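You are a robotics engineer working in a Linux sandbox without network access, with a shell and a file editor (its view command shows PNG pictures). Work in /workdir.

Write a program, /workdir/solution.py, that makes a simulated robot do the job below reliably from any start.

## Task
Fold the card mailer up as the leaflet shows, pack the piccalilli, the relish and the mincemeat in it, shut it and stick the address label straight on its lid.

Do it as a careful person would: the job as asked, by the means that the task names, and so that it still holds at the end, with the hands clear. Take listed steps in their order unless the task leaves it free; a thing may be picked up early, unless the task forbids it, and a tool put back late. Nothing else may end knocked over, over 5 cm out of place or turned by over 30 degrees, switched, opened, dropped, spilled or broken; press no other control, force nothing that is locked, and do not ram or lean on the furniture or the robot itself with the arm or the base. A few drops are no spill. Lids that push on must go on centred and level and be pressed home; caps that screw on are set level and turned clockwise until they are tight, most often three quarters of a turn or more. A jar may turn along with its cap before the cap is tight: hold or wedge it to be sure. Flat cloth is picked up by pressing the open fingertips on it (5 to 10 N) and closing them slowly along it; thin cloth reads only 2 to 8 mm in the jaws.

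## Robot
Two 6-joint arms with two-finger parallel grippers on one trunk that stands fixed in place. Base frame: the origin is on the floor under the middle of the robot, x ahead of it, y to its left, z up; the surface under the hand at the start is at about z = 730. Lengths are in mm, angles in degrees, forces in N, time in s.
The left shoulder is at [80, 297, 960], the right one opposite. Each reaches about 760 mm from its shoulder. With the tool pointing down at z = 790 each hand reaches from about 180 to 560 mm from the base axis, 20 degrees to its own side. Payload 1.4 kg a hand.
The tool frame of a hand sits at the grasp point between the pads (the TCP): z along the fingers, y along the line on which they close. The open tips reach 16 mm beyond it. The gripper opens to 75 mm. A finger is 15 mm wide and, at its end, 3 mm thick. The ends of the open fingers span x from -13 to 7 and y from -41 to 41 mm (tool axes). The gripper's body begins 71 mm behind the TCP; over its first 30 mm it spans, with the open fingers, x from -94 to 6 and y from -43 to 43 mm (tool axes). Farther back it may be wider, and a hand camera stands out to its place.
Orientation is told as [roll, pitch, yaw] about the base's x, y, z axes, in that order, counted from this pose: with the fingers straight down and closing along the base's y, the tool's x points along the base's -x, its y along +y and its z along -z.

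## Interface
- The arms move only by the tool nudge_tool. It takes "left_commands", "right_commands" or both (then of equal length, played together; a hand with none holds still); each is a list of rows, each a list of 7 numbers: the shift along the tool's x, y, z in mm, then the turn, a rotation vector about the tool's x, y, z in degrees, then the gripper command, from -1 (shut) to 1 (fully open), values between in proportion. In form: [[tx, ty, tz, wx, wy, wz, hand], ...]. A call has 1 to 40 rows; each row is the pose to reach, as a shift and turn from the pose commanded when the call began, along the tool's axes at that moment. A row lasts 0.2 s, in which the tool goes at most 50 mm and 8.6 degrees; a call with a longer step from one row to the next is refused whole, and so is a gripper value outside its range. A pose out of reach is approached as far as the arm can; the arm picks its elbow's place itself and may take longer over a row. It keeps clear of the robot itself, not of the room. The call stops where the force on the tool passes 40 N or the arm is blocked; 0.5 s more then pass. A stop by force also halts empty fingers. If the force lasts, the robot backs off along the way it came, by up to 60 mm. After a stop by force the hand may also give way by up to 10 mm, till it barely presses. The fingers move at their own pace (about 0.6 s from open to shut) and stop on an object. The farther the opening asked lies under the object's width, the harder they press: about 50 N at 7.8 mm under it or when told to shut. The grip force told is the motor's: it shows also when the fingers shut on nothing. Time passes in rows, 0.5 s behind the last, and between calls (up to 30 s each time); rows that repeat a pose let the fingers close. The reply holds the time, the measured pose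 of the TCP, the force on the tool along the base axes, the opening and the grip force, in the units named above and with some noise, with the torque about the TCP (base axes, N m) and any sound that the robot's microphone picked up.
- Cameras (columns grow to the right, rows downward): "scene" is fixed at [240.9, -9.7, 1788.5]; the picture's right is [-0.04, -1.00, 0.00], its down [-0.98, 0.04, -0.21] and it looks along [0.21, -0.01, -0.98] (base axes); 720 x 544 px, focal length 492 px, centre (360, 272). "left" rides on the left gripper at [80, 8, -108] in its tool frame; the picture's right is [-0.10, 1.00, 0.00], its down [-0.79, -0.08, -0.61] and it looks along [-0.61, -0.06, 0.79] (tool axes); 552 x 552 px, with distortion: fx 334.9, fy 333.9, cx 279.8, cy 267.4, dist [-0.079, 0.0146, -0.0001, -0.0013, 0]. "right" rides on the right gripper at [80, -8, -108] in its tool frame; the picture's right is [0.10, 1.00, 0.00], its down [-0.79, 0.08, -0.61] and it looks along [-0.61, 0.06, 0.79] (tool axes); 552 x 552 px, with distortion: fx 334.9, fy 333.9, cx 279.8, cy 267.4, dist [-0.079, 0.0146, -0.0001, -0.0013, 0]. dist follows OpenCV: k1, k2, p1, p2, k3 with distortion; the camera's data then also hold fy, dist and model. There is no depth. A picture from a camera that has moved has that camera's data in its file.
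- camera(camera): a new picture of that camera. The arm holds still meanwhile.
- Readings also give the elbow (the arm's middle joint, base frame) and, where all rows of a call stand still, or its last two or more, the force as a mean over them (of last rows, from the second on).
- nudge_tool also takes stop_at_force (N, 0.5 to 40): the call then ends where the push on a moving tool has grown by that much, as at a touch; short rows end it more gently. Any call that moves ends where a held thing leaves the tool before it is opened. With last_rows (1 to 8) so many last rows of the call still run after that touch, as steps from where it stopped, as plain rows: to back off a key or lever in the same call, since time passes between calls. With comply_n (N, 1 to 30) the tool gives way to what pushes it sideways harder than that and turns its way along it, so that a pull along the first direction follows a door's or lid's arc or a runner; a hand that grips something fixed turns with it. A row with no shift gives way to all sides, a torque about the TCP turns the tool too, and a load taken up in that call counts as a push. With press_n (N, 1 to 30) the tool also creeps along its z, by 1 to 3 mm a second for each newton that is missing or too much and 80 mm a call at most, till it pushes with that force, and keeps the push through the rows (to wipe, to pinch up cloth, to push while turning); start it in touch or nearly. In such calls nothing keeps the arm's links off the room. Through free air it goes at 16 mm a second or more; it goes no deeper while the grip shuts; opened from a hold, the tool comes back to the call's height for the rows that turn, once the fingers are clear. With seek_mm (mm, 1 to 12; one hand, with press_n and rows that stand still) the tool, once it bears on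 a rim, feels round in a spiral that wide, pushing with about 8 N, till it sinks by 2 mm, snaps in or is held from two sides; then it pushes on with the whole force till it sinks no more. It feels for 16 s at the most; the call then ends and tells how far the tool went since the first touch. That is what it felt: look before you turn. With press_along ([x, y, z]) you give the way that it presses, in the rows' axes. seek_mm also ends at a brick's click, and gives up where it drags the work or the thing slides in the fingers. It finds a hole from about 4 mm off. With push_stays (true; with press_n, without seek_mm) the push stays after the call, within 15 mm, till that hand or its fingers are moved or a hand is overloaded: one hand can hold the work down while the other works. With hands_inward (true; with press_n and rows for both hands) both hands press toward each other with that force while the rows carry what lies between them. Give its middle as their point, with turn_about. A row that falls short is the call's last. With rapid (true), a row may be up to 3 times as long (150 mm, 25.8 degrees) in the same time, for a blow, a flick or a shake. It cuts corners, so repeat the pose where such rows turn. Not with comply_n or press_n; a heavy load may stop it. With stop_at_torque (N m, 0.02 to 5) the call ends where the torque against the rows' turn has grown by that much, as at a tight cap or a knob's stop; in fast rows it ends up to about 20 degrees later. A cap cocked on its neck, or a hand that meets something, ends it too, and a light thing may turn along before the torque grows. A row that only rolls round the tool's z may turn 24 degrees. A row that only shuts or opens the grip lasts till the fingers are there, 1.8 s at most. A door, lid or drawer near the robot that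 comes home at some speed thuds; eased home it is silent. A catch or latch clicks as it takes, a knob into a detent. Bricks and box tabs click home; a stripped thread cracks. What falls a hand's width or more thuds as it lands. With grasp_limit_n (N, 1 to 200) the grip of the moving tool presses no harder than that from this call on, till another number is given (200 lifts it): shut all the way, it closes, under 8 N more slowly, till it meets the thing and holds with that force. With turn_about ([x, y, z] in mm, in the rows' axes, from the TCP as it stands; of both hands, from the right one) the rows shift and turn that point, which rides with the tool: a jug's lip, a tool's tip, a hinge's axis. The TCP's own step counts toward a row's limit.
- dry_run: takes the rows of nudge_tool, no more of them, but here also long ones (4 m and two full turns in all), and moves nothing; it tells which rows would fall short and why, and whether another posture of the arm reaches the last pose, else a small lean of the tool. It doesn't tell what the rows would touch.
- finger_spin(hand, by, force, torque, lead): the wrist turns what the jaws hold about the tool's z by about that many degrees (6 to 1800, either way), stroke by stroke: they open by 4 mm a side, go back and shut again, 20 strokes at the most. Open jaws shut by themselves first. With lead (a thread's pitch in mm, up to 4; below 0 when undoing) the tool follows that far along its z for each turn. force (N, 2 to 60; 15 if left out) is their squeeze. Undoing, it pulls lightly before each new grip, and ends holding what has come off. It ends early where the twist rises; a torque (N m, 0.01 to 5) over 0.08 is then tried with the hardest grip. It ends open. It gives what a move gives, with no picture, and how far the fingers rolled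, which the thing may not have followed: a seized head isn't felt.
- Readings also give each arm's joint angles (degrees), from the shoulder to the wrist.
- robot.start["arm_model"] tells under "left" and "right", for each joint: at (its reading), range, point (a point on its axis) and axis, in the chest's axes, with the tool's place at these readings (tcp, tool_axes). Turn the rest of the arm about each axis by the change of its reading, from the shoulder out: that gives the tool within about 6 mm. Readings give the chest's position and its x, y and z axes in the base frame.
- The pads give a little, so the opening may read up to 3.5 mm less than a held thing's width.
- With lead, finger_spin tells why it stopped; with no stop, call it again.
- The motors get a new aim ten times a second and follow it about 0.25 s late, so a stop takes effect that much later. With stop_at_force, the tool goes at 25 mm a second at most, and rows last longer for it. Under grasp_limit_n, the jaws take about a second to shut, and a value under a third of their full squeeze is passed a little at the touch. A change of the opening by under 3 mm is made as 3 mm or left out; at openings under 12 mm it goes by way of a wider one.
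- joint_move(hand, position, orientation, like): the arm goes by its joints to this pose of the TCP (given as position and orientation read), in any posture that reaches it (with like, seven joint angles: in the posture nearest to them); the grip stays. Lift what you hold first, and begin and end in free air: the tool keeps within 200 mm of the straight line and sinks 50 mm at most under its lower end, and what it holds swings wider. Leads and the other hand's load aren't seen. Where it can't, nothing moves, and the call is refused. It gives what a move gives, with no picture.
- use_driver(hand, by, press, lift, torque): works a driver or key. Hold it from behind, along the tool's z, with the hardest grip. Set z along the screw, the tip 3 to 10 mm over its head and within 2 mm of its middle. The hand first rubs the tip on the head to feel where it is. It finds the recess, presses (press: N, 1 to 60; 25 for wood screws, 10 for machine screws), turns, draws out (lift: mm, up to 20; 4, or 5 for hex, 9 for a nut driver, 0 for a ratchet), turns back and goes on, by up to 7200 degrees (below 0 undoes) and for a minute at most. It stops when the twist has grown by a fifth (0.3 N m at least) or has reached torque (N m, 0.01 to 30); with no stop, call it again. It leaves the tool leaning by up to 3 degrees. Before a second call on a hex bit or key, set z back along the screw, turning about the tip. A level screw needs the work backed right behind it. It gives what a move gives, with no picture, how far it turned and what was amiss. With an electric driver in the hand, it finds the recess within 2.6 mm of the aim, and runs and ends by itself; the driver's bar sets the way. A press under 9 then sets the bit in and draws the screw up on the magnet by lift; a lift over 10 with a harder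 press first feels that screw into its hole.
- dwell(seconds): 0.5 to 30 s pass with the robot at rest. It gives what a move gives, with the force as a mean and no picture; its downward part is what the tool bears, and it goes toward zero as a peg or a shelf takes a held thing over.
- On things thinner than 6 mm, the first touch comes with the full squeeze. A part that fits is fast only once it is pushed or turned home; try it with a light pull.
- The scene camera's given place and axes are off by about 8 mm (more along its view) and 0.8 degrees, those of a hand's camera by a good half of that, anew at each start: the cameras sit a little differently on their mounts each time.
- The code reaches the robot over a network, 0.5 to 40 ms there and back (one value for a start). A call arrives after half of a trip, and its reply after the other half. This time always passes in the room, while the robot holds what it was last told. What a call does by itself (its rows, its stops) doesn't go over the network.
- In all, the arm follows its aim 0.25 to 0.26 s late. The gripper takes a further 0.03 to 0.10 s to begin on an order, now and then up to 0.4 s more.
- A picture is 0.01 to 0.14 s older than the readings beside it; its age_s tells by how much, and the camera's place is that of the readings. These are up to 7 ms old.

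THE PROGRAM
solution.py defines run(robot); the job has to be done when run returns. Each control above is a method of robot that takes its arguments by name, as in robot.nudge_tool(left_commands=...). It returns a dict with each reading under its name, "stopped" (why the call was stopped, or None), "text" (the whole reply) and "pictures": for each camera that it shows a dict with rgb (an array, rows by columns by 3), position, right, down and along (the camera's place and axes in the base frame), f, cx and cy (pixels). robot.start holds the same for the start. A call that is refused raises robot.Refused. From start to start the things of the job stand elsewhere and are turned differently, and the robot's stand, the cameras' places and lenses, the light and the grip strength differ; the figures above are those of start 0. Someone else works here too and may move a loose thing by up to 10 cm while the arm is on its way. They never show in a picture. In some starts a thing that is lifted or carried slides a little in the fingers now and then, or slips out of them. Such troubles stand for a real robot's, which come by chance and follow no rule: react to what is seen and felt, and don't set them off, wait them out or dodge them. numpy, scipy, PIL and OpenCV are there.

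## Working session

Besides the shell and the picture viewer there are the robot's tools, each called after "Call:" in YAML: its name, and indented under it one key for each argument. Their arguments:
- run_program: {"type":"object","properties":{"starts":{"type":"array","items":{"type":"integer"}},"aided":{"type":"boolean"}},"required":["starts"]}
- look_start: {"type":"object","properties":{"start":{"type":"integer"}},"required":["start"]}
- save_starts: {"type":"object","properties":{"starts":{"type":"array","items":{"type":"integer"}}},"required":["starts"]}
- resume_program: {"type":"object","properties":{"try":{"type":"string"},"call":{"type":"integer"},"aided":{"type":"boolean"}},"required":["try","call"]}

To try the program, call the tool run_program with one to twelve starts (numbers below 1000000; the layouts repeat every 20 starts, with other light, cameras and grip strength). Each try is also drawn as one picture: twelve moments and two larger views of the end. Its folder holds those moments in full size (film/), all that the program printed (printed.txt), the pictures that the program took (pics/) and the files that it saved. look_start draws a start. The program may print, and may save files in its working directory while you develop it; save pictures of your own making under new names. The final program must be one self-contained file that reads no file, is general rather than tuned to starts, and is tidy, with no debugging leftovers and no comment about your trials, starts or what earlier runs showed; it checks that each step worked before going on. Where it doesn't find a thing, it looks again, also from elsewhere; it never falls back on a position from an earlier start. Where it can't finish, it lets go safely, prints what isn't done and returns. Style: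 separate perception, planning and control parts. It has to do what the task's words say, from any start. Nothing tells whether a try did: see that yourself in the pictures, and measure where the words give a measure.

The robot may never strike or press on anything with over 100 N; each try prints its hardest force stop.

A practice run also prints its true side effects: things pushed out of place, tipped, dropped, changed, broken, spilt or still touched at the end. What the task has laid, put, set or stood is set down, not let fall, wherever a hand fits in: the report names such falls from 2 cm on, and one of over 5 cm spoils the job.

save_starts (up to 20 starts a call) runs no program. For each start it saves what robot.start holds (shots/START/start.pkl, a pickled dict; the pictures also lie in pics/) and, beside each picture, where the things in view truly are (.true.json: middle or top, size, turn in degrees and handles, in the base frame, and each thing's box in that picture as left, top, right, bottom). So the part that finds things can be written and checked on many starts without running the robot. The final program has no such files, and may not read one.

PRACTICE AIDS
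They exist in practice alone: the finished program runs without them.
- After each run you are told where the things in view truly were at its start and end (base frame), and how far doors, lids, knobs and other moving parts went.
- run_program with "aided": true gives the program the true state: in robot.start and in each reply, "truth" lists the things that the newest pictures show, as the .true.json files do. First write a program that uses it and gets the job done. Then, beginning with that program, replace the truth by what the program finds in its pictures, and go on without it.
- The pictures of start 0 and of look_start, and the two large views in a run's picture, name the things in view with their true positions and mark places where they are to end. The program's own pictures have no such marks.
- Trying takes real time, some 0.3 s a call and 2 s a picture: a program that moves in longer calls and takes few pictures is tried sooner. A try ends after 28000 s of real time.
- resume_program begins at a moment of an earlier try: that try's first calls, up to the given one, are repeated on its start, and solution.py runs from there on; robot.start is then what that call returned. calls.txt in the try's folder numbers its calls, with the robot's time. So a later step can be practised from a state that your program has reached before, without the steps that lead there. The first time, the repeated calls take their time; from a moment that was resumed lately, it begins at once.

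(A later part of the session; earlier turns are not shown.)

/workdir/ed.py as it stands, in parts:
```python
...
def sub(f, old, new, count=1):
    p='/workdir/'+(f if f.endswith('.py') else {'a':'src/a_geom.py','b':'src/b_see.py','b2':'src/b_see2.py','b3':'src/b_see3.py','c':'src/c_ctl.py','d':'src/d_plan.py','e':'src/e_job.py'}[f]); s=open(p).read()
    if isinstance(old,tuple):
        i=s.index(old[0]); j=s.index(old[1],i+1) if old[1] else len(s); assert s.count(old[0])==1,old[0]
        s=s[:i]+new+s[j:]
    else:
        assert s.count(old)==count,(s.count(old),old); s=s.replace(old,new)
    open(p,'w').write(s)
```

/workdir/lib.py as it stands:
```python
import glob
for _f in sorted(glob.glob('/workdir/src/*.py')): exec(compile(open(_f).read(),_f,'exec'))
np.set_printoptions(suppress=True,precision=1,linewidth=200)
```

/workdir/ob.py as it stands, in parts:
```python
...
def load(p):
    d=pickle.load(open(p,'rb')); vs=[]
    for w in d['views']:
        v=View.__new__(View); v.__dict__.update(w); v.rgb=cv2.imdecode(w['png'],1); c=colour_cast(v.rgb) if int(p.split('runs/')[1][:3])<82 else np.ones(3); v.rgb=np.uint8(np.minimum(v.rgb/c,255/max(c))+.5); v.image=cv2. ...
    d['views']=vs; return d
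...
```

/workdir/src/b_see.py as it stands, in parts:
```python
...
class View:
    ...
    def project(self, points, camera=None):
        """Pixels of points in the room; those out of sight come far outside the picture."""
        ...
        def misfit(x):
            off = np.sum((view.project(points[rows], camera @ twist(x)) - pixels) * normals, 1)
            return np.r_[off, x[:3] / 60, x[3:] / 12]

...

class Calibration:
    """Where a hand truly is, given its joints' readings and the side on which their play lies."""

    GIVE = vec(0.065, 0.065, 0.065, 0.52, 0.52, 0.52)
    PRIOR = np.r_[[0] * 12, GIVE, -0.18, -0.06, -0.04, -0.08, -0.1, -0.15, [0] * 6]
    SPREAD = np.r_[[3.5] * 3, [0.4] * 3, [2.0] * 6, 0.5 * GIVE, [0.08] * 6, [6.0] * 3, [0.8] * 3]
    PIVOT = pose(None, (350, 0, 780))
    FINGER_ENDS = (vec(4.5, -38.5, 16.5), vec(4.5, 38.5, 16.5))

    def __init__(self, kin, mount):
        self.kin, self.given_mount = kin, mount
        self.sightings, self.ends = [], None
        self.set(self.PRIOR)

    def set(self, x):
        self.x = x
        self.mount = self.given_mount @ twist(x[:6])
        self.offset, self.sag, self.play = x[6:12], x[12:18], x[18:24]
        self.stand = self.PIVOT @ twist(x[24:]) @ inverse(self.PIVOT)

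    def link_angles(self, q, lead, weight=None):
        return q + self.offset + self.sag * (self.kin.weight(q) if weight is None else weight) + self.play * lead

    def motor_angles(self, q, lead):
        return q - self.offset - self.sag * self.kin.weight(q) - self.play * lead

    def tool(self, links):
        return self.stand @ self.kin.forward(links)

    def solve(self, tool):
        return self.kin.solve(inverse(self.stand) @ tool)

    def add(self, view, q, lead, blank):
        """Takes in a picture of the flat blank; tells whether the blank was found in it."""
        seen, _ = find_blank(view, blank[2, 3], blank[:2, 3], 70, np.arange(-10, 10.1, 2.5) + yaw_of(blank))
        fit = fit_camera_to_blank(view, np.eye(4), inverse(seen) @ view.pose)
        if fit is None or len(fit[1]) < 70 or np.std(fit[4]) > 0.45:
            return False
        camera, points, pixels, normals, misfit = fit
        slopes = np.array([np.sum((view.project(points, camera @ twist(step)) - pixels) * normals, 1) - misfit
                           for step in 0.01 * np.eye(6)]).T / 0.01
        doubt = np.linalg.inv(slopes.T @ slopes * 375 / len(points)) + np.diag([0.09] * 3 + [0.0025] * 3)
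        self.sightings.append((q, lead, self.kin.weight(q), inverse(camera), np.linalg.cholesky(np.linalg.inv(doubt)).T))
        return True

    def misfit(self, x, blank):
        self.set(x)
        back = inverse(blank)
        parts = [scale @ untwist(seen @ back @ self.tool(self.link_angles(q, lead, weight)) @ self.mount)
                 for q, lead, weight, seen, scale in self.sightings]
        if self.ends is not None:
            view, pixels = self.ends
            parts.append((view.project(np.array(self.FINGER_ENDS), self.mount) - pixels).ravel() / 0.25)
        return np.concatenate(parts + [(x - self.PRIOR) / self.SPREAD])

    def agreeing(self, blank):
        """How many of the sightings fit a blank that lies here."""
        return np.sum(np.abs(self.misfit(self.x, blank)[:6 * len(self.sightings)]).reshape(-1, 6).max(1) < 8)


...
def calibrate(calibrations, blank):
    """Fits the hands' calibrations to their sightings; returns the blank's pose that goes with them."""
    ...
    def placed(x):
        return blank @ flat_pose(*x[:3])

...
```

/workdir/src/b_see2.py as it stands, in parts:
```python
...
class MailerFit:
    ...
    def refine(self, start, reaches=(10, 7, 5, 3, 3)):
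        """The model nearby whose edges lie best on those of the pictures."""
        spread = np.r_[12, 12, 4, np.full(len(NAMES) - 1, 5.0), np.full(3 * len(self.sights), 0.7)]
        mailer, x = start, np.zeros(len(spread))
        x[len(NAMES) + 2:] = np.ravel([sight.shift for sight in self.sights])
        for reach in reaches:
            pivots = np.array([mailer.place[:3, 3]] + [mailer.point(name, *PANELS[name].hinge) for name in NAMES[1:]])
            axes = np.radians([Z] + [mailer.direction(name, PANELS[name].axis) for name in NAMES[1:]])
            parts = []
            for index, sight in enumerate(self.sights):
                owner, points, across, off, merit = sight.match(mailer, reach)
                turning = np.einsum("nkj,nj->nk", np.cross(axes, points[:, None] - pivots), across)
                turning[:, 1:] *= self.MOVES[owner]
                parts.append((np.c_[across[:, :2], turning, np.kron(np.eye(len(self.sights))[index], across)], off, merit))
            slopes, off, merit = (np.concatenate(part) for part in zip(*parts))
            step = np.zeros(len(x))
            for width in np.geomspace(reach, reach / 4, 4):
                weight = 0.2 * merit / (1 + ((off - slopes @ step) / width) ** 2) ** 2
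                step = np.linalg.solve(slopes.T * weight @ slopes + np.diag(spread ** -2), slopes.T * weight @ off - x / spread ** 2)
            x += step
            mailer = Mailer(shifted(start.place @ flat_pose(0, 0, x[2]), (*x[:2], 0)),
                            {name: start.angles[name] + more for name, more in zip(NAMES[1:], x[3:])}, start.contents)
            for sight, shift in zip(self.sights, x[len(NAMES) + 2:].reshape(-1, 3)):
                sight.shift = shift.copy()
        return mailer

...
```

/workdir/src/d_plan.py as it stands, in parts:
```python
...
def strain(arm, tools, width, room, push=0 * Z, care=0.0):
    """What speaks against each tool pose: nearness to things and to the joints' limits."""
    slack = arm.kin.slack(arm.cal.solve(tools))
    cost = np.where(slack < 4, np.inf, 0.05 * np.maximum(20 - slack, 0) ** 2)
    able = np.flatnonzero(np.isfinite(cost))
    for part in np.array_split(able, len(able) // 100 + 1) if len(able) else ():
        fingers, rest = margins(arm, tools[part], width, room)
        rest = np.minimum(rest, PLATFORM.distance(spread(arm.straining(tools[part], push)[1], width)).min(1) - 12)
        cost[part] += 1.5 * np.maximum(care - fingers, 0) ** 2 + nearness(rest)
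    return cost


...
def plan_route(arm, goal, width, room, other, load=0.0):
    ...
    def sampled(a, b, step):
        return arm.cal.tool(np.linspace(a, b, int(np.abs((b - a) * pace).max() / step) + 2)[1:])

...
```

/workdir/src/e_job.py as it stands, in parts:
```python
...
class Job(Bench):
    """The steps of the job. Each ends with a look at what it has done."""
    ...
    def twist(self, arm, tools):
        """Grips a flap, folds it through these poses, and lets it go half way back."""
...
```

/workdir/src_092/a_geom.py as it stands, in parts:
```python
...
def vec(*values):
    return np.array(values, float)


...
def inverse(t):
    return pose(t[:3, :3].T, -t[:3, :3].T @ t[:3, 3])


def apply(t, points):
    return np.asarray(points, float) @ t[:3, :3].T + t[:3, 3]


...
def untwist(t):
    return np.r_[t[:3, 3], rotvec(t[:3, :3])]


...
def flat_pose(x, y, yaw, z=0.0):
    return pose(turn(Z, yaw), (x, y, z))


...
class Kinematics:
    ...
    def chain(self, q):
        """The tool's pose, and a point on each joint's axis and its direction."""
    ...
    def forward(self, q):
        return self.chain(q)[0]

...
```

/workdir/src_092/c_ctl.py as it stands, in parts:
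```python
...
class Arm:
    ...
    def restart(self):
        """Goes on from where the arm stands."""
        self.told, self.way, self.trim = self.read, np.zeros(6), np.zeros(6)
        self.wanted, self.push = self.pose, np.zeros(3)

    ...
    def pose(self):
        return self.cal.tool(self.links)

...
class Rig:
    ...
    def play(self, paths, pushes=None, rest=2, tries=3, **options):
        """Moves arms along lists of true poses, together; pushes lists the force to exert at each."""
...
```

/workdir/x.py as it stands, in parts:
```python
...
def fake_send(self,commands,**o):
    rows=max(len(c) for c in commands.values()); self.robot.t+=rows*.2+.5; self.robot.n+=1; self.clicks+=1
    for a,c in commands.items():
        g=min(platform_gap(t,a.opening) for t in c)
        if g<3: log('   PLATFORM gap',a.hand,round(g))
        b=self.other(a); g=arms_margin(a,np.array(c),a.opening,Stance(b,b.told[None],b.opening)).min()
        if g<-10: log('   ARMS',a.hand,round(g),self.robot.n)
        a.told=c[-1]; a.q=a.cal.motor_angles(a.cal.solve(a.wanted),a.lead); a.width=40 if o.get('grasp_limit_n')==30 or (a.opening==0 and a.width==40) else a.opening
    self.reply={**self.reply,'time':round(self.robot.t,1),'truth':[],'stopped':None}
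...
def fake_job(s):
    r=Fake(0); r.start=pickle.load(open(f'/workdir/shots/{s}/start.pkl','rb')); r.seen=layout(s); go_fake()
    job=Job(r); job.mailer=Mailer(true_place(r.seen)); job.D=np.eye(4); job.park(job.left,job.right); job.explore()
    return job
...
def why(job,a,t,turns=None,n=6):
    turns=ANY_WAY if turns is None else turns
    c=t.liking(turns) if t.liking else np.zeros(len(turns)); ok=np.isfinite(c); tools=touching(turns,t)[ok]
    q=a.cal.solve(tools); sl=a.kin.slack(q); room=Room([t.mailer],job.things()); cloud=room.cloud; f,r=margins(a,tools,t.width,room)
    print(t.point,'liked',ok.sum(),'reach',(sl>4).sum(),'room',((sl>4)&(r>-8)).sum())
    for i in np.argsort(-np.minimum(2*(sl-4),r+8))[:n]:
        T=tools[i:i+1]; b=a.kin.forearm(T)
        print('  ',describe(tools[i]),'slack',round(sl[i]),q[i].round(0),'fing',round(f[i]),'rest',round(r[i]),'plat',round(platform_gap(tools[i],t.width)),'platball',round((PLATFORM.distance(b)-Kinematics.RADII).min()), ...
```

```bash
cd /workdir && cp -r src src_098 && cat > t.py <<'E'
from ed import sub
import re
sub('b',('class Calibration:','    def add(self, view'),'''class Calibration:
    """Where an arm's links truly are, given its readings and the side on which its joints' play lies.

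    The joints read wrongly by an offset, a sag and a play. The robot makes up for part of that by a shift and turn of
    its stand, which it puts in as one step of the joints, cut short where the arm is nearly stretched."""

    GIVE = vec(0.065, 0.065, 0.065, 0.52, 0.52, 0.52)
    PRIOR = np.r_[[0] * 12, GIVE, -0.22, [-0.08] * 5, [0] * 6]
    SPREAD = np.r_[3.5, 3.5, 6, [0.4] * 3, 2, 0.6, 0.6, [2.7] * 3, 0.5 * GIVE, [0.06] * 6, [2.0] * 3, [0.3] * 3]
    STAND_BY_OFFSET = np.array([[5.15, 2.2, 5, 4.1, -1.4, -0.1, 3.2], [5.1, 0, 0, 0, -2.7, 0.6, 0], [0, 4.5, 3.3, -0.6, 0.3, 0, 2.3],
                                [0] * 7, [0, -0.64, -0.48, 0, 0, 0, -0.84], [1.03, 0, 0, 0, -0.23, 0, 0]])
    LONGEST_STEP = 8.7
    PIVOT = pose(None, (350, 0, 780))
    FINGER_ENDS = (vec(4.5, -38.5, 16.5), vec(4.5, 38.5, 16.5))

    def __init__(self, kin, mount):
        self.kin, self.given_mount = kin, mount
        self.forget()

    def forget(self):
        self.sightings, self.ends = [], None
        self.set(self.PRIOR)

    def set(self, x):
        side = np.sign(self.kin.base[1])
        self.x = x
        self.mount = self.given_mount @ twist(x[:6])
        self.offset, self.sag, self.play = x[6:12], x[12:18], x[18:24]
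        self.stand = x[24:] + self.STAND_BY_OFFSET @ np.r_[self.offset, 1] * (1, side, 1, side, 1, side)

    def stand_step(self, q):
        tool, points, axes = self.kin.chain(q)
        at = tool[..., :3, 3]
        rates = np.concatenate([np.radians(np.cross(axes, at[..., None, :] - points)), axes], -1).swapaxes(-1, -2)
        moved = apply(self.PIVOT @ twist(self.stand) @ inverse(self.PIVOT), at)
        wanted = np.concatenate([moved - at, np.broadcast_to(self.stand[3:], at.shape)], -1)
        step = np.linalg.solve(rates + 1e-9 * np.eye(6), wanted[..., None])[..., 0]
        return step / np.maximum(np.abs(step).max(-1, keepdims=True) / self.LONGEST_STEP, 1)

    def link_angles(self, q, lead, weight=None):
        weight = self.kin.weight(q) if weight is None else weight
        return q + self.stand_step(q) + self.offset + self.sag * weight + self.play * lead

    def motor_angles(self, links, lead):
        q = links - self.offset - self.stand_step(links)
        weight = self.kin.weight(q)
        for _ in range(4):
            q = q + links - self.link_angles(q, lead, weight)
        return q

    def slack(self, links):
        """Degrees to the nearest limit, of the links or of the motors."""
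        return np.minimum(self.kin.slack(links), self.kin.slack(links - self.offset - self.stand_step(links)))

    def add(self, view''')
sub('b',('        back = inverse(blank)\n','        if self.ends is not None:'),'''        parts = []
        if self.sightings:
            q, lead, weight, seen, scales = map(np.array, zip(*self.sightings))
            gaps = seen @ inverse(blank) @ self.kin.forward(self.link_angles(q, lead, weight)) @ self.mount
            parts = [scale @ untwist(gap) for scale, gap in zip(scales, gaps)]
        if self.ends is not None:''')
for f in ('src/c_ctl.py','src/d_plan.py','x.py'):
    s=open(f).read()
    s=s.replace('cal.solve(','kin.solve(').replace('cal.tool(','kin.forward(').replace('arm.kin.slack(','arm.cal.slack(').replace('a.kin.slack(','a.cal.slack(')
    open(f,'w').write(s)
E
cat ed.py; python t.py; sed -n '/^class Calibration/,$p' src/b_see.py | sed -n 48,100p
cat > t2.py <<'E'
from x import *
np.set_printoptions(linewidth=220,suppress=True,precision=1)
out=pickle.load(open('v/cals.pkl','rb')); rng=np.random.default_rng(0)
for s,(cs,b0,b) in out.items():
    for c in cs: c.set(c.PRIOR)
    t=time.time(); b1=calibrate(cs,b@flat_pose(*rng.normal(size=3)*(15,15,1)))
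    print(s,untwist(inverse(b)@b1)[[0,1,5]],round(time.time()-t,1),end=' ')
    for c in cs:
        n=len(c.sightings); m=c.misfit(c.x,b1)[:6*n]
        print(n,round((m**2).sum()),round(np.abs(m).max()),c.x[6:12],end=' | ')
    print()
E
OMP_NUM_THREADS=1 python t2.py
```

```text
import re
def sub(f, old, new, count=1):
    p='/workdir/'+(f if f.endswith('.py') else {'a':'src/a_geom.py','b':'src/b_see.py','b2':'src/b_see2.py','b3':'src/b_see3.py','c':'src/c_ctl.py','d':'src/d_plan.py','e':'src/e_job.py'}[f]); s=open(p).read()
    if isinstance(old,tuple):
        i=s.index(old[0]); j=s.index(old[1],i+1) if old[1] else len(s); assert s.count(old[0])==1,old[0]
        s=s[:i]+new+s[j:]
    else:
        assert s.count(old)==count,(s.count(old),old); s=s.replace(old,new)
    open(p,'w').write(s)
            q = q + links - self.link_angles(q, lead, weight)
        return q

    def slack(self, links):
        """Degrees to the nearest limit, of the links or of the motors."""
        return np.minimum(self.kin.slack(links), self.kin.slack(links - self.offset - self.stand_step(links)))

    def add(self, view    def add(self, view, q, lead, blank):
        """Takes in a picture of the flat blank; tells whether the blank was found in it."""
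        seen, _ = find_blank(view, blank[2, 3], blank[:2, 3], 70, np.arange(-10, 10.1, 2.5) + yaw_of(blank))
        fit = fit_camera_to_blank(view, np.eye(4), inverse(seen) @ view.pose)
        if fit is None or len(fit[1]) < 70 or np.std(fit[4]) > 0.45:
            return False
        camera, points, pixels, normals, misfit = fit
        slopes = np.array([np.sum((view.project(points, camera @ twist(step)) - pixels) * normals, 1) - misfit
                           for step in 0.01 * np.eye(6)]).T / 0.01
        doubt = np.linalg.inv(slopes.T @ slopes * 375 / len(points)) + np.diag([0.09] * 3 + [0.0025] * 3)
        self.sightings.append((q, lead, self.kin.weight(q), inverse(camera), np.linalg.cholesky(np.linalg.inv(doubt)).T))
        return True

    def misfit(self, x, blank):
        self.set(x)
        parts = []
        if self.sightings:
            q, lead, weight, seen, scales = map(np.array, zip(*self.sightings))
            gaps = seen @ inverse(blank) @ self.kin.forward(self.link_angles(q, lead, weight)) @ self.mount
            parts = [scale @ untwist(gap) for scale, gap in zip(scales, gaps)]
        if self.ends is not None:        if self.ends is not None:
            view, pixels = self.ends
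            parts.append((view.project(np.array(self.FINGER_ENDS), self.mount) - pixels).ravel() / 0.25)
        return np.concatenate(parts + [(x - self.PRIOR) / self.SPREAD])

    def agreeing(self, blank):
        """How many of the sightings fit a blank that lies here."""
        return np.sum(np.abs(self.misfit(self.x, blank)[:6 * len(self.sightings)]).reshape(-1, 6).max(1) < 8)


def yaw_of(t):
    return math.degrees(math.atan2(t[1, 0], t[0, 0]))


def calibrate(calibrations, blank):
    """Fits the hands' calibrations to their sightings; returns the blank's pose that goes with them."""
    size = len(Calibration.PRIOR)

    def placed(x):
        return blank @ flat_pose(*x[:3])

    def misfit(x):
        return np.concatenate([x[:3] / (20, 20, 2)] + [c.misfit(x[3 + i * size:3 + (i + 1) * size], placed(x))
                                                       for i, c in enumerate(calibrations)])

    x = least_squares(misfit, np.r_[0, 0, 0, np.concatenate([c.x for c in calibrations])], max_nfev=8).xTraceback (most recent call last):
  File "/workdir/t2.py", line 1, in <module>
    from x import *
  File "/workdir/x.py", line 3, in <module>
    import lib
  File "/workdir/lib.py", line 2, in <module>
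    for _f in sorted(glob.glob('/workdir/src/*.py')): exec(compile(open(_f).read(),_f,'exec'))
                                                           ~~~~~~~^^^^^^^^^^^^^^^^^^^^^^^^^^^
  File "/workdir/src/b_see.py", line 243
    def add(self, view    def add(self, view, q, lead, blank):
                          ^^^
SyntaxError: invalid syntax
```

```bash
cd /workdir && cat > t.py <<'E'
from ed import sub
sub('b','    def add(self, view    def add','    def add')
sub('b','        if self.ends is not None:        if self','        if self')
sub('b','x[:3] / (20, 20, 2)','x[:3] / (25, 25, 2)')
sub('e','''        views, arm.cal.sightings = [], []
''','''        views = []
        arm.cal.forget()
        arm.wanted = arm.pose
''')
E
python t.py; OMP_NUM_THREADS=1 python t2.py
```

```text
10 [-0.6  0.3  0.1] 1.9 14 30 2 [ 0.2  0.4 -0.2 -0.6  1.6  1. ] | 14 60 2 [-5.6  0.9  0.2 -1.2 -1.3 -5.6] | 
12 [-1.5  0.5 -0.2] 2.0 14 65 2 [-3.7 -0.8  0.2 -1.   0.6  1.3] | 13 72 5 [ 3.6 -0.   0.4 -0.5 -3.  -1.1] | 
16 [ 1.2 -0.3  0.2] 2.3 14 47 3 [-3.  -0.1 -0.1 -2.8 -0.4  0.6] | 13 54 2 [-4.3  0.7  0.8  3.7  1.1 -2.1] | 
7 [-7.1  6.   0.9] 2.4 14 78 4 [-2.   0.6  0.2 -0.8  0.   0.4] | 14 67 3 [-0.8  0.4  0.2  2.4 -0.5 -1.3] | 
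1 [ 0.6 -1.4  0.4] 2.5 14 43 3 [ 6.9 -0.2  0.2  0.6  0.6  1.2] | 14 56 2 [-1.8  0.1  0.4 -2.2  1.4 -1.8] | 
3 [-0.3  0.1 -0.1] 1.8 14 106 4 [ 2.8  0.2  0.6  0.2 -2.9  0.6] | 14 46 3 [-5.2 -0.3  0.  -2.  -0.7 -0.5] | 
20 [ 0.8 -0.9 -0.2] 2.1 13 123 4 [-0.   0.2 -0.2 -0.4 -0.7 -2.2] | 14 52 3 [-5.8  0.4  0.  -1.4 -1.2  3.1] | 
21 [ 0.1 -0.4  0.5] 2.7 14 67 2 [4.8 0.1 0.3 0.5 0.6 1.1] | 14 86 4 [-2.   0.3  0.3 -2.3  1.3 -1.9] | 
24 [ 0.3 -0.3  0.1] 2.9 14 63 3 [ 5.5 -0.2 -0.  -0.8 -1.4  1.8] | 14 51 2 [-1.4  0.2  0.  -0.3  0.4 -1.2] | 
30 [-1.1  1.4 -0.3] 2.7 14 67 3 [-3.9  0.1 -0.  -0.6  1.7  0.9] | 14 84 3 [ 4.8  1.   0.2 -1.2 -1.4 -5.7] | 
34 [ 0.8  0.3 -0.4] 1.8 14 72 3 [ 2.7 -0.3  0.2 -4.1 -0.2  2. ] | 13 65 3 [ 4.9  0.5  0.2  0.7 -2.9  1.9] | 
36 [ 2.   0.  -0.1] 2.1 14 36 2 [-1.3 -0.2 -0.1 -2.7 -0.4  0.8] | 13 89 3 [-1.2  0.6  0.9  3.7  1.1 -2. ] | 
37 [-0.8  1.4 -0. ] 1.8 12 62 3 [ 1.3 -0.1  0.6 -3.2  1.3  2.2] | 14 62 3 [-0.6  0.1  0.6  2.3  1.2 -1.3] | 
60 [ 0.4  0.1 -0.4] 2.2 14 82 3 [-5.1  0.2 -0.2 -0.5 -0.6 -2.3] | 14 48 3 [ 2.6  0.2  0.1 -1.3 -1.2  3.2] | 
61 [ 0.9 -1.3  0.6] 2.1 14 66 5 [ 0.3 -0.1  0.2  0.8  0.6  1.1] | 14 37 2 [-5.   0.1  0.2 -2.2  1.3 -1.9] | 
64 [ 0.4 -0.5 -0.1] 2.2 14 90 4 [ 0.1 -0.3 -0.2 -0.6 -1.3  2. ] | 14 92 3 [ 4.   0.1  0.3 -0.5  0.4 -1.2] | 
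65 [ 0.7 -1.7 -0.2] 2.6 14 48 2 [-4.3 -0.3 -0.2  1.   2.5  2.6] | 14 63 3 [ 3.3  0.2  0.  -0.5 -2.  -0.5] | 
69 [-3.9  2.9 -0.1] 2.1 14 55 2 [-8.1  0.3 -0.1  1.7 -2.6 -0.3] | 14 79 3 [ 5.8  0.9  0.  -0.2 -1.7 -4.7] | 
70 [-2.1  2.3 -0.4] 2.6 13 41 2 [ 1.1 -0.1 -0.  -0.8  1.5  0.8] | 13 45 2 [ 3.   1.   0.2 -1.3 -1.4 -5.6] | 
72 [-0.5 -0.2 -0.1] 2.6 14 52 3 [-2.5 -0.8  0.3 -1.   0.6  1.3] | 13 51 2 [ 6.3  0.3  0.4 -0.7 -2.9 -1.1] | 
74 [-0.3  0.4 -0.3] 1.6 14 194 5 [ 2.5 -0.6  0.2 -4.  -0.1  2. ] | 14 85 4 [ 4.9  0.7  0.4  0.5 -2.9  2.1] | 
76 [-0.3  2.9  0.3] 1.8 14 43 2 [ 3.4  0.1 -0.  -2.9 -0.4  0.6] | 12 59 3 [-1.2  0.6  0.6  3.9  1.1 -2.2] | 
77 [-0.1  0.3 -0.2] 1.4 13 46 2 [-0.4 -0.1  0.5 -3.1  1.3  2.2] | 14 84 4 [-0.6  0.2  0.6  2.1  1.3 -1.3] | 
78 [-0.8  0.3 -0.1] 2.4 14 477 18 [ 0.5 -0.3  0.  -3.2  1.7 -4.7] | 14 93 4 [ 4.4  0.2 -0.  -4.3 -2.3 -3.6] | 
79 [ 0.4  0.4 -0. ] 2.2 14 85 3 [1.2 0.8 0.3 3.8 1.2 2.4] | 14 60 3 [-5.6  0.8  0.5 -1.3 -1.5  3.4] | 
304 [0.7 0.1 0.2] 2.7 14 56 3 [ 4.1 -0.3  0.1 -0.8 -1.4  1.8] | 14 47 2 [-4.6  0.1  0.2 -0.5  0.4 -1.1] | 
305 [ 0.8 15.  -0.4] 2.3 14 66 3 [-4.1 -0.3 -0.   1.1  2.4  2.6] | 14 105 4 [ 5.4  0.4 -0.1 -0.6 -1.9 -0.5] | 
306 [-0.3 -0.4 -0.2] 2.3 14 60 2 [-6.3  0.1 -0.  -0.2 -2.2  0.9] | 14 81 3 [ 5.5  0.4 -0.1  1.7 -1.  -0.4] | 
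307 [-0.9  1.1  0.3] 2.9 14 52 2 [ 4.2  0.5 -0.1 -0.7  0.   0.2] | 14 74 3 [-1.2  0.2  0.2  2.4 -0.5 -1.3] | 
308 [-0.2 -0.3  0.1] 2.1 14 99 4 [ 0.4  0.2  0.2  2.4 -0.3  0.3] | 12 55 2 [ 1.4 -0.1  0.1 -5.1  0.1 -5.7] | 
309 [-1.   0.6 -0.1] 2.1 14 66 3 [-6.3  0.   0.2  1.6 -2.6 -0.4] | 14 87 3 [ 5.   0.8  0.1 -0.3 -1.6 -4.5] | 
310 [-1.   0.5  0. ] 2.5 14 54 3 [ 5.6  0.2  0.  -0.7  1.5  0.8] | 14 66 2 [ 5.8  0.9  0.3 -1.3 -1.5 -5.8] | 
311 [ 0.8 -0.7 -0.3] 2.2 14 103 4 [-0.4 -0.2  0.3  0.8 -0.7  1.9] | 13 93 5 [-0.3 -0.5  0.5 -5.   0.7 -2.4] | 
312 [-3.7  2.9 -0.3] 2.0 14 64 4 [ 1.4 -0.8  0.4 -1.1  0.5  1.3] | 13 116 5 [ 5.  -0.   0.4 -0.7 -3.  -1.1] | 
313 [-0.3 -0.1  0. ] 2.0 14 74 2 [-0.4  0.  -0.1  4.7 -1.4 -1.4] | 14 61 3 [ 6.2  0.4  0.5 -0.7  0.5 -3.3] | 
314 [ 0.4  0.1 -0.3] 1.8 13 60 2 [ 2.7 -0.3  0.4 -4.3 -0.2  2. ] | 14 87 2 [ 5.4  0.8  0.2  0.6 -2.8  2. ] | 
315 [-0.8  1.1  0.4] 2.0 14 439 10 [ 6.7 -0.1  0.   2.   2.  -0.4] | 12 88 4 [ 0.1 -0.4  0.1 -6.3 -0.3  2.5] | 
```

```bash
cd /workdir && cat > t.py <<'E'
from ed import sub
sub('b','[0.4] * 3, 2, 0.6, 0.6,','[0.4] * 3, 1, 0.6, 0.6,')
sub('b',('    def misfit(self, x, blank):','def yaw_of'),'''    def misfit(self, blank):
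        """By how many times their doubt the sightings, and then the fingers' ends, are off."""
        q, lead, weight, seen, scales = map(np.array, zip(*self.sightings))
        gaps = seen @ inverse(blank) @ self.kin.forward(self.link_angles(q, lead, weight)) @ self.mount
        parts = [scale @ untwist(gap) for scale, gap in zip(scales, gaps)]
        if self.ends is not None:
            view, pixels = self.ends
            parts.append((view.project(np.array(self.FINGER_ENDS), self.mount) - pixels).ravel() / 0.25)
        return np.concatenate(parts)

    def cost(self, x, blank):
        self.set(x)
        misfit = self.misfit(blank)
        return np.r_[misfit / (1 + (misfit / 3) ** 2) ** 0.25, (x - self.PRIOR) / self.SPREAD]

    def agreeing(self, blank):
        """How many of the sightings fit a blank that lies here."""
        return np.sum(np.abs(self.misfit(blank)[:6 * len(self.sightings)]).reshape(-1, 6).max(1) < 8)


''')
sub('b',('        return np.concatenate([x[:3] / (25',None),'''        return np.concatenate([x[:3] / (25, 25, 2)] + [c.cost(x[3 + i * size:3 + (i + 1) * size], placed(x))
                                                       for i, c in enumerate(calibrations)])

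    x = least_squares(misfit, np.r_[0, 0, 0, np.tile(Calibration.PRIOR, 2)], max_nfev=40,
                      x_scale=np.r_[25, 25, 2, np.tile(Calibration.SPREAD, 2)], ftol=1e-4).x
    misfit(x)
    return placed(x)
''')
E
python t.py; sed -i 's/c.misfit(c.x,b1)/c.misfit(b1)/; s/,c.x\[6:12\],end/,c.x[6:7],end/; s/^    print()/    print(end="\\n" if int(s)%2 else "   ")/' t2.py; OMP_NUM_THREADS=1 python t2.py
```

```text
10 [-1.5 -0.2 -0.1] 1.5 14 30 2 [-0.] | 14 75 2 [0.3] |    12 [-2.1  1.  -0.2] 1.3 14 70 3 [-0.2] | 13 77 5 [0.6] |    16 [ 0.6 -0.1  0.1] 1.4 14 51 3 [-1.8] | 13 64 2 [0.1] |    7 [-1.4  0.9  0.2] 1.9 14 78 3 [0.1] | 14 66 3 [-1.6] | 
1 [ 1.3 -2.   0.2] 1.5 14 54 3 [-0.1] | 14 58 2 [-0.1] | 
3 [-1.1 -0.5 -0.2] 1.2 14 110 4 [0.4] | 14 57 4 [0.] | 
20 [ 0.7 -1.3 -0.5] 1.6 13 123 4 [-0.3] | 14 62 3 [-0.] |    21 [ 0.1 -0.7  0.3] 1.6 14 74 3 [-0.2] | 14 89 4 [-0.1] | 
24 [-1.   0.5  0. ] 1.7 14 81 3 [0.7] | 14 53 2 [-0.1] |    30 [-0.6  0.2 -0.1] 1.4 14 73 3 [-0.3] | 14 99 4 [0.2] |    34 [ 1.4  0.7 -0.3] 1.5 14 72 3 [2.6] | 13 76 3 [0.3] |    36 [ 1. -1.  0.] 1.5 14 34 2 [-1.3] | 13 89 3 [-0.4] |    37 [-0.8  1.3 -0.1] 1.3 12 63 3 [0.1] | 14 62 3 [-0.6] | 
60 [ 0.   0.3 -0.3] 2.0 14 91 3 [0.] | 14 51 3 [0.9] |    61 [ 0.3 -1.7  0.5] 1.6 14 68 5 [0.1] | 14 48 2 [-0.4] | 
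64 [ 0.6 -0.3 -0. ] 1.2 14 89 4 [0.1] | 14 98 3 [-0.3] |    65 [ 1.1 -2.6 -0.1] 1.4 14 49 2 [-0.9] | 14 69 3 [0.3] | 
69 [-3.7  3.3  0.1] 1.8 14 85 3 [1.2] | 14 96 3 [1.3] | 
70 [-0.8 -1.6 -0. ] 1.7 13 38 2 [-0.] | 13 51 2 [-0.] |    72 [-1.  -0.5 -0.1] 1.6 14 55 3 [-0.2] | 13 70 3 [1.6] |    74 [ 0.1  0.7 -0.3] 1.2 14 194 5 [2.4] | 14 99 4 [0.7] |    76 [-0.1  1.7  0.3] 1.3 14 50 2 [0.4] | 12 61 3 [-0.6] |    77 [-0.1  0.3 -0.2] 1.7 13 46 2 [-0.2] | 14 84 4 [-0.6] | 
78 [-1.3 -0.5 -0.1] 1.9 14 520 20 [0.5] | 14 103 4 [1.] |    79 [-0.4 -0.1 -0.2] 1.3 14 83 3 [1.3] | 14 71 3 [0.3] | 
304 [0.3 0.2 0. ] 1.7 14 63 3 [0.2] | 14 57 2 [-0.3] |    305 [ 0.8 -1.9 -0.1] 1.4 14 81 3 [-0.4] | 14 115 4 [1.] | 
306 [-0.3  0.8  0.1] 1.7 14 73 3 [0.6] | 14 94 4 [-0.2] |    307 [-1.   1.3  0.3] 1.6 14 62 3 [0.1] | 14 73 3 [-1.2] | 
308 [-0.2 -0.3  0.1] 1.8 14 98 4 [0.4] | 12 57 2 [1.4] |    309 [0.1 0.8 0.2] 1.5 14 84 3 [0.8] | 14 100 4 [-0.1] | 
310 [-1.1 -0.8  0. ] 1.5 14 65 3 [-0.] | 14 81 3 [0.2] |    311 [ 0.7 -0.8 -0.3] 1.3 14 103 4 [-0.4] | 13 93 5 [-0.3] | 
312 [-2.5  0.8  0. ] 1.2 14 84 5 [0.] | 13 133 5 [0.9] |    313 [0.2 0.2 0.1] 1.2 14 73 2 [-0.5] | 14 77 3 [0.2] | 
314 [ 1.1  0.5 -0.2] 1.4 13 60 2 [2.6] | 14 104 3 [0.6] |    315 [0.2 0.  0.3] 1.5 14 132 4 [-2.] | 12 88 4 [-0.1] | 
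```

```bash
cd /workdir && cat > t.py <<'E'
from ed import sub
sub('e','''            blank = calibrate([arm.cal for arm in arms], blank)
''','''            if not all(arm.cal.sightings for arm in arms):
                continue
            blank = calibrate([arm.cal for arm in arms], blank)
''')
E
python t.py; cat all.sh; cat fj.py; sed -n 60,330p src/d_plan.py
```

```text
export OMP_NUM_THREADS=1 OPENBLAS_NUM_THREADS=1; cd /workdir
echo ${@:-0 1 2 3 4 5 6 7 8 9 10 11 12 13 14 15 16 17 18 19} | xargs -n 1 -P 2 python lay.py 2>&1 | sed 's/\[PLATFORM gap right 2\] //g' | cut -c1-420
from ob import *
def tj(d,n): return apply(d['D'],vec(*d['seen'][n]['centre'])-19*Z)
E=[]
for r in sorted(glob.glob(sys.argv[1])):
    out=[]
    for p in sorted(glob.glob(r+'/jar*')):
        d=load(p); n=d['args'][0]
        if d['board'] is None: continue
        f=Block(d['label'],(-8,113),(-60,58),(-75,0)); j,m=find_jar(d['views'],n,d['board'],f,d['mailer'],False)
        e=np.full(3,99) if j is None else j[:3,3]-tj(d,n); E.append(np.abs(e).max())
        if np.abs(e).max()>4.4 or m>9: out.append(f'{p[-8:-4]}{n[0]}:{I(e)}({m:.0f})')
    print(r[5:],' '.join(out))
print(len(E),np.percentile(E,[50,90,100]))


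def hand_gaps(tools, width, cloud):
    """For each tool pose, by how much the fingers, and the hand's body, clear these points."""
    turns, places = tools[:, :3, :3].astype(np.float32), tools[:, :3, 3].astype(np.float32)
    near = cloud[np.linalg.norm(cloud - places.mean(0), axis=1) < 235 + np.ptp(places, axis=0).max()]
    if not len(near):
        return np.full((2, len(tools)), 99.0)
    x, y, z = np.moveaxis((near.astype(np.float32) - places[:, None]) @ turns, -1, 0)
    y = np.abs(y)
    depth, low_x, _, thick = FINGER_SECTIONS[::-1].T
    outside = np.stack([np.maximum(np.interp(z, depth, low_x) - x, x - 7) * 0.9,
                        np.maximum(width / 2 - y, y - width / 2 - np.interp(z, depth, thick)),
                        np.maximum(z - 16, -71 - z)])
    gap = np.linalg.norm(np.maximum(outside, 0), axis=0) + np.minimum(outside.max(0), 0)
    return (gap - room_wanted(z)).min(1), np.min([box_distance((x, y, z), *ends).min(1) for ends in BODY], 0)


def ball_gaps(balls, points, radii=0.0):
    """For each set of an arm's balls, by how much it clears these points or balls."""
    squares = (np.sum(balls ** 2, -1)[..., None] + np.sum(points ** 2, -1)[..., None, :]
               - 2 * balls @ np.swapaxes(points, -1, -2))
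    apart = np.sqrt(np.abs(squares))
    return (apart - Kinematics.RADII[:, None] - radii).min((1, 2))


def spread(tools, width):
    return hand_points(width) @ tools[:, :3, :3].transpose(0, 2, 1) + tools[:, None, :3, 3]


def arms_margin(arm, tools, width, other):
    """For each tool pose, by how much the arm clears the other arm."""
    balls, points, found = arm.kin.forearm(tools), spread(tools, width), []
    for theirs, hand in zip(other.arm.kin.forearm(other.tools), spread(other.tools, other.width)):
        tips, body = hand_gaps(tools, width, hand)
        found += [tips - 6, body - 15, ball_gaps(balls, hand) - 21, ball_gaps(theirs[None], points) - 21,
                  ball_gaps(balls, theirs, Kinematics.RADII) - 22]
    return np.min(found, 0)


class Room:
    """What a hand has to keep clear of: the mailer in one or more shapes, and points on other things."""

    def __init__(self, mailers, things, without=()):
        cloud = np.vstack([mailer.cloud(without) for mailer in mailers] + [things])
        self.cloud = cloud[np.unique(np.round(cloud / 6), axis=0, return_index=True)[1]]
        self.sheets = list({(name, frame.round(1).tobytes()): (PANELS[name], inverse(frame))
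                            for mailer in mailers for name, frame in mailer.frames.items() if name not in without}.values())

    def pierced(self, tools, width):
        """For each tool pose, whether a finger's shank goes through the card."""
        lines = np.array([[(x0, side * (width / 2 + 2), 6), (x1, side * (width / 2 + 6), -70)]
                          for side in (-1, 1) for x0, x1 in ((4, 2), (-7, -50))])
        found = np.zeros((len(tools), len(lines)), bool)
        for panel, back in self.sheets:
            local = back @ tools
            a, b = np.einsum("nij,lkj->knli", local[:, :3, :3], lines) + local[:, None, :3, 3] + Z * THICK / 2
            through = a[..., 2] * b[..., 2] < 0
            a, b = a[through], b[through]
            found[through] |= panel.covers(a + (b - a) * a[:, 2:] / (a - b)[:, 2:])
        return found.any(1)


def margins(arm, tools, width, room, other=None):
    """For each tool pose, by how much the fingers, and the rest of the arm, clear all things."""
    depths, points, balls = hand_points(width)[:, 2], spread(tools, width), arm.kin.forearm(tools)
    above = points[..., 2] - BOARD_Z - room_wanted(depths)
    fingers, body = hand_gaps(tools, width, room.cloud)
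    fingers = np.minimum(fingers, above[:, depths > -60].min(1)) - 8 * room.pierced(tools, width)
    rest = [body - 12, above[:, depths <= -60].min(1), PLATFORM.distance(points).min(1) - 8,
            (PLATFORM.distance(balls) - Kinematics.RADII).min(1) - 14, ball_gaps(balls, room.cloud[::5]) - 16]
    if other is not None:
        rest.append(arms_margin(arm, tools, width, other))
    return np.array([fingers, np.min(rest, 0)])


def nearness(margin):
    return np.where(margin < -8, np.inf, 0.1 * np.maximum(10 - margin, 0) ** 2)


def strain(arm, tools, width, room, push=0 * Z, care=0.0):
    """What speaks against each tool pose: nearness to things and to the joints' limits."""
    slack = arm.cal.slack(arm.kin.solve(tools))
    cost = np.where(slack < 4, np.inf, 0.05 * np.maximum(20 - slack, 0) ** 2)
    able = np.flatnonzero(np.isfinite(cost))
    for part in np.array_split(able, len(able) // 100 + 1) if len(able) else ():
        fingers, rest = margins(arm, tools[part], width, room)
        rest = np.minimum(rest, PLATFORM.distance(spread(arm.straining(tools[part], push)[1], width)).min(1) - 12)
        cost[part] += 1.5 * np.maximum(care - fingers, 0) ** 2 + nearness(rest)
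    return cost


def drawn_back(tool, by):
    return tool @ pose(None, -by * Z)


def postures(spins, leans, headings):
    """All these ways of holding the hand."""
    return np.array([tool_axes(spin, lean, toward) for spin in spins for lean in leans
                     for toward in (headings if lean else headings[:1])])


def lean_of(turns):
    return np.degrees(np.arccos(np.clip(-turns[..., 2, 2], -1, 1)))


def fingertip(width, finger, depth=0.0):
    """The middle of one finger (1 or -1), or of both together (0), so far back from its end, in the tool's frame."""
    return vec(0, finger * (width / 2 + 1.6), 16 - depth)


Stance = namedtuple("Stance", "arm tools width")
Touch = namedtuple("Touch", "point into mailer push width finger depth liking", defaults=(0 * Z, 0.0, 0, 0.0, None))


def tip_first(finger, into, beyond=0 * Z, most=0.0):
    """A liking for postures in which a finger meets a face with its end: its shank leans away from the face, or out
    beyond its edge."""
    def cost(turns):
        dx, dy, dz = (into @ turns).T
        back = np.maximum(finger * dy, 0) if finger else np.abs(dy)
        bulge = 0.39 * np.maximum(-dx, 0) + 0.23 * back - dz + 0.3 * np.minimum(turns[:, :, 2] @ beyond, 0)
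        return np.where(bulge <= most, 50 * np.maximum(bulge + 0.15 - most, 0) ** 2, np.inf)
    return cost


def touching(turns, touch):
    """The tool poses, with these axes, in which the finger bears on a point, pushing along a direction."""
    into = np.asarray(touch.into, float)
    reach = np.abs(into @ turns) @ vec(7.5, 1.6 if touch.finger else 3.2 + touch.width / 2, 0)
    tools = np.tile(np.eye(4), (len(turns), 1, 1))
    tools[:, :3, :3] = turns
    tools[:, :3, 3] = touch.point - reach[:, None] * into - turns @ fingertip(touch.width, touch.finger, touch.depth)
    return tools


class Stroke:
    """The ways in which a hand can go through a row of touches, turning by so much at most from one to the next."""

    def __init__(self, arm, touches, turns, things, upright=0.002, turning=35):
        self.arm, self.touches, self.turning = arm, touches, turning
        self.options = []
        for touch in touches:
            cost = upright * lean_of(turns) ** 2 + (touch.liking(turns) if touch.liking else 0)
            tools, cost = touching(turns, touch)[np.isfinite(cost)], cost[np.isfinite(cost)]
            room = Room([touch.mailer], things)
            cost = cost + strain(arm, tools, touch.width, room, touch.push)
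            if touch is touches[0]:
                cost = cost + 0.3 * strain(arm, drawn_back(tools, 40), touch.width, room)
            best = np.argsort(cost)[:min(160, np.isfinite(cost).sum())]
            if not len(best):
                raise Trouble(f"the {arm.hand} hand has no room at {np.round(touch.point)}")
            self.options.append((tools[best], cost[best]))

    def best(self, other=None):
        """The best tool pose for each touch, beside the other arm, and their cost."""
        total, came_from, before = None, [], None
        for touch, (tools, cost) in zip(self.touches, self.options):
            if other is not None:
                cost = cost + nearness(np.minimum(*(arms_margin(self.arm, poses, touch.width, other)
                                                    for poses in self.arm.straining(tools, touch.push))))
            if before is not None:
                trace = np.einsum("aij,bij->ab", before[:, :3, :3], tools[:, :3, :3])
                between = np.degrees(np.arccos(np.clip((trace - 1) / 2, -1, 1)))
                ways = total[:, None] + np.where(between <= self.turning, 0.004 * between ** 2, np.inf)
                came_from.append(ways.argmin(0))
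                cost = cost + ways.min(0)
            total, before = cost, tools
        chosen = [int(total.argmin())]
        for step in came_from[::-1]:
            chosen.append(step[chosen[-1]])
        return [tools[i] for (tools, _), i in zip(self.options, chosen[::-1])], total.min() / math.sqrt(len(chosen))


Holds = namedtuple("Holds", "tools prices force width")


def pressing(mailer, name, xs, ys, force):
    """Ways of holding a panel down with the fingertips, at a price that grows away from the mailer's middle."""
    spots = [(x, y) for x in xs for y in ys]
    tools = np.concatenate([touching(HOLDING, Touch(mailer.point(name, x, y, 0), -Z, None)) for x, y in spots])
    prices = np.repeat([0.003 * (x * x + (abs(y) - min(np.abs(ys))) ** 2) for x, y in spots], len(HOLDING))
    return Holds(tools, prices + 0.012 * lean_of(tools[:, :3, :3]) ** 2, force, 0.0)


def by_walls(mailer, side, walls, force):
    """Ways of gripping upright walls from above: the front wall toward a side, or that side's wall."""
    s = SIDES[side]
    spots = {"front": [(X, -51.5, s * y) for y in (24, 36, 48, 60)], "side": [(Y, x, s * 87.3) for x in (-28, -16, -4)]}
    tools = np.concatenate([touching(gripping(mailer.direction("base", normal), -Z, range(-48, 49, 8)),
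                                     Touch(mailer.point("base", x, y, 19), 0 * Z, None))
                            for wall in walls for normal, x, y in spots[wall]])
    return Holds(tools, 0.004 * lean_of(tools[:, :3, :3]) ** 2, force, 16.0 if "side" in walls else 8.0)


def holding_poses(arm, holds, room, count=14):
    """Good and unlike poses among the holds, with their costs."""
    tools = holds.tools
    cost = holds.prices + strain(arm, shifted(tools, 3 * Z), holds.width, room, -holds.force * Z)
    wrists, found = tools[:, :3, :3] @ WRIST + tools[:, :3, 3], []
    while len(found) < count and cost.min() < 150:
        best = (cost - 0.03 * len(found) * arm.side * wrists[:, 1]).argmin()
        found.append((tools[best], cost[best]))
        cost[(np.linalg.norm(wrists - wrists[best], axis=1) < 30) & (tools[:, :3, 0] @ tools[best, :3, 0] > 0.6)] = np.inf
    return found


def plan_route(arm, goal, width, room, other, load=0.0):
    """Poses that lead through free air to the goal: the shortest way through a web of poses around its two ends."""
    start, pace = arm.wanted, vec(2, 2, 1.5, 1, 1, 0.7)
    ends = np.array([start, goal])

    def gaps(path):
        fingers, rest = margins(arm, path, width, room, other)
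        if load:
            places = path[:, :3, 3]
            nearest = np.minimum(np.linalg.norm(places[:, None] - room.cloud, axis=2).min(1), places[:, 2] - BOARD_Z + 8)
            fingers = np.minimum(fingers, nearest - load)
        return np.array([fingers, rest])

    at_ends = gaps(ends)
    rng = np.random.default_rng(0)
    web = [start, goal, park_pose(arm)]
    web += [shifted(end @ pose(None, -back * Z), up * Z) for end in ends for back in (0, 25, 60) for up in (1, 30, 80)]
    for _ in range(260):
        aside = vec(rng.uniform(-110, 40), arm.side * rng.uniform(-30, 170), rng.uniform(0, 220)) * rng.uniform(0.1, 1)
        between = blend(start, goal, np.clip(rng.uniform(-0.6, 1.6), 0, 1))
        web.append(shifted(between @ twist(np.r_[0, 0, -rng.uniform(0, 50), rng.normal(0, 8, 3)]), aside))
    angles = arm.kin.solve(np.array(web))
    angles = np.vstack([angles[:2], angles[2:][arm.cal.slack(angles[2:]) > 3]])

    def sampled(a, b, step):
        return arm.kin.forward(np.linspace(a, b, int(np.abs((b - a) * pace).max() / step) + 2)[1:])

    def clear(path, wanted):
        far = np.linalg.norm(path[:, None, :3, 3] - ends[:, :3, 3], axis=2)
        least = np.minimum((at_ends[:, None] - 2 + 0.01 * wanted[0] * far).min(2), wanted[:, None])
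        return np.all(gaps(path) >= least, 0)

    for wanted in (vec(14, 6), vec(6, 0), vec(2, -5)):
        nodes = angles[clear(arm.kin.forward(angles), wanted)]
        lengths = np.linalg.norm((nodes[:, None] - nodes) * pace, axis=2) + 3
        checked = np.zeros(lengths.shape, bool)
        for tried in range(260):
            totals, before = dijkstra(lengths ** (1 + tried / 150), indices=1, return_predecessors=True)
            if not np.isfinite(totals[0]):
                break
            path, i = [], 0
            while i != 1:
                j = before[i]
                if not (checked[i, j] or all(clear(sampled(nodes[i], nodes[j], step), wanted).all() for step in (14, 2))):
                    lengths[i, j] = lengths[j, i] = 0
                    break
                checked[i, j] = True
                path, i = path + list(sampled(nodes[i], nodes[j], 5)), j
            else:
                return path
    raise Trouble(f"the {arm.hand} hand finds no free way to {np.round(goal[:3, 3])}")


def bearing(arm, point):
    return math.degrees(math.atan2(point[1] - arm.kin.base[1], point[0] - arm.kin.base[0]))


def park_pose(arm):
    return pose(tool_axes(arm.side * 45, 10, arm.side * 45), (270, arm.side * 510, 950))


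def viewpoint(aim, distance, toward, slope):
    """The tool pose from which the hand's camera looks along a heading, and so steeply down, at a point."""
    axes = tool_axes(toward, 71 - slope, toward)
```

```bash
cd /workdir && cat > t.py <<'E'
from x import *
from ed import sub
out=pickle.load(open('v/cals.pkl','rb')); xs={}
for s,(cs,b0,b) in out.items():
    if int(s)%20 not in xs: calibrate(cs,b); xs[int(s)%20]=[c.x for c in cs]
pickle.dump(xs,open('v/xs.pkl','wb')); print(sorted(xs))
sub('x.py',"    job=Job(r); job.mailer","    job=Job(r); [(a.cal.set(x),a.restart()) for a,x in zip((job.left,job.right),pickle.load(open('/workdir/v/xs.pkl','rb')).get(int(s),[]))]; job.mailer")
E
OMP_NUM_THREADS=1 python t.py; cat lay.py; time timeout 560 sh all.sh 15 19 13 14 11 8 18 16
```

```text
[0, 1, 3, 4, 5, 6, 7, 8, 9, 10, 11, 12, 13, 14, 15, 16, 17, 18, 19]
import x
from x import *
out=[]
lib.trace_plan=lambda arm,cost,*p: out.append(f'{cost:.0f}')
lib.trace_step=lambda job,name: out.append(''.join(w[0] for w in name.split() if w!='the')+':')
x.log=lib.print=lambda *a: out.append('['+' '.join(map(str,a)).strip()[-70:]+']')
for s in map(int,sys.argv[1:]):
    out.clear(); t0=time.time(); job=fake_job(s)
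    try: job.work()
    except Exception: out.append(traceback.format_exc()[-600:])
    print('L',s,' '.join(out).replace(': ',':'),f'sim {job.rig.robot.t:.0f} calls {job.rig.robot.n} cpu {time.time()-t0:.0f}',flush=True)
L 15 mpa:0 rfe:[ot raise the front edge:the right hand cannot reach [345. -11. 768.].] rfe:rl:36 ffw:16 db:0 fbw:80 lbw:2 fre:43 fle:36 rbw:21 frw:33 llb:13 flw:23 pp:3 pr:3 pm:2 flw:6 frw:14 ftf:19 sl:26 slo:[NOTE label [-3.  3.  0.  0.  0.  0.]] sim 988 calls 433 cpu 36
L 19 mpa:0 mra:24 mma:4 rfe:rl:35 ffw:19 [ARMS left -14 62] [ARMS left -15 76] db:0 fbw:51 lbw:2 fre:32 fle:42 rbw:19 frw:33 llb:13 flw:20 [ARMS left -13 256] [ARMS left -13 257] [ARMS left -13 258] pp:3 pr:27 pm:2 flw:6 frw:9 ftf:10 sl:25 slo:[PLATFORM gap right 3] [NOTE label [-2.9  3.   0.   0.   0.   0. ]] sim 1033 calls 446 cpu 37
L 13 rfe:rl:38 ffw:19 db:0 fbw:50 lbw:2 fre:36 fle:37 rbw:19 frw:33 llb:13 flw:20 pp:7 pr:3 pm:2 flw:6 frw:9 ftf:9 sl:27 slo:[NOTE label [-2.9  3.   0.   0.   0.   0. ]] sim 967 calls 414 cpu 35
L 14 mpa:0 rfe:rl:35 ffw:20 db:0 fbw:50 lbw:2 fre:32 fle:40 rbw:18 frw:32 llb:13 flw:19 pp:3 pr:3 0 pr:3 pm:12 2 pm:2 flw:18 [d not fold the left wing:the left hand cannot reach [465.  91. 916.].] flw:10 [d not fold the left wing:the left hand cannot reach [465.  91. 916.].] flw:10 [d not fold the left wing:the left hand cannot reach [465.  91. 916.].] flw:10 [d not fold the left wing:the left hand cannot reach [465.
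L 11 rfe:rl:37 ffw:16 db:0 fbw:80 lbw:2 fre:32 fle:35 rbw:21 frw:33 llb:13 flw:26 pp:3 pr:3 pm:21 flw:6 frw:14 ftf:19 sl:26 slo:[NOTE label [-3.  3.  0.  0.  0.  0.]] sim 942 calls 412 cpu 33
L 8 rfe:rl:36 ffw:17 db:0 fbw:80 lbw:2 fre:35 fle:36 rbw:21 frw:31 llb:13 flw:19 pp:5 pr:3 pm:3 0 pm:2 flw:6 frw:12 ftf:19 sl:26 slo:[NOTE label [-2.9  3.   0.   0.   0.   0. ]] sim 990 calls 428 cpu 34
L 18 mpa:0 mra:0 rfe:rl:39 ffw:19 db:0 fbw:56 lbw:2 fre:40 fle:40 rbw:21 frw:33 llb:13 flw:26 pp:3 pr:3 pm:3 flw:[not fold the left wing:there is no room for both hands at the mailer.] flw:[not fold the left wing:there is no room for both hands at the mailer.] flw:[not fold the left wing:there is no room for both hands at the mailer.] flw:[not fold the left wing:there is no room for both hands at the mailer.] flw:[no
L 16 mra:1 pb:0 rfe:[PLATFORM gap right 1] rl:40 ffw:18 db:0 fbw:51 lbw:2 fre:39 fle:36 rbw:17 frw:39 llb:13 flw:19 pp:8 pr:3 pm:2 flw:18 [d not fold the left wing:the left hand cannot reach [465.  91. 916.].] flw:10 [d not fold the left wing:the left hand cannot reach [465.  91. 916.].] flw:10 [d not fold the left wing:the left hand cannot reach [465.  91. 916.].] flw:10 [d not fold the left wing:the left hand canno
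real	2m28.889s
user	4m44.149s
sys	0m0.935s
```

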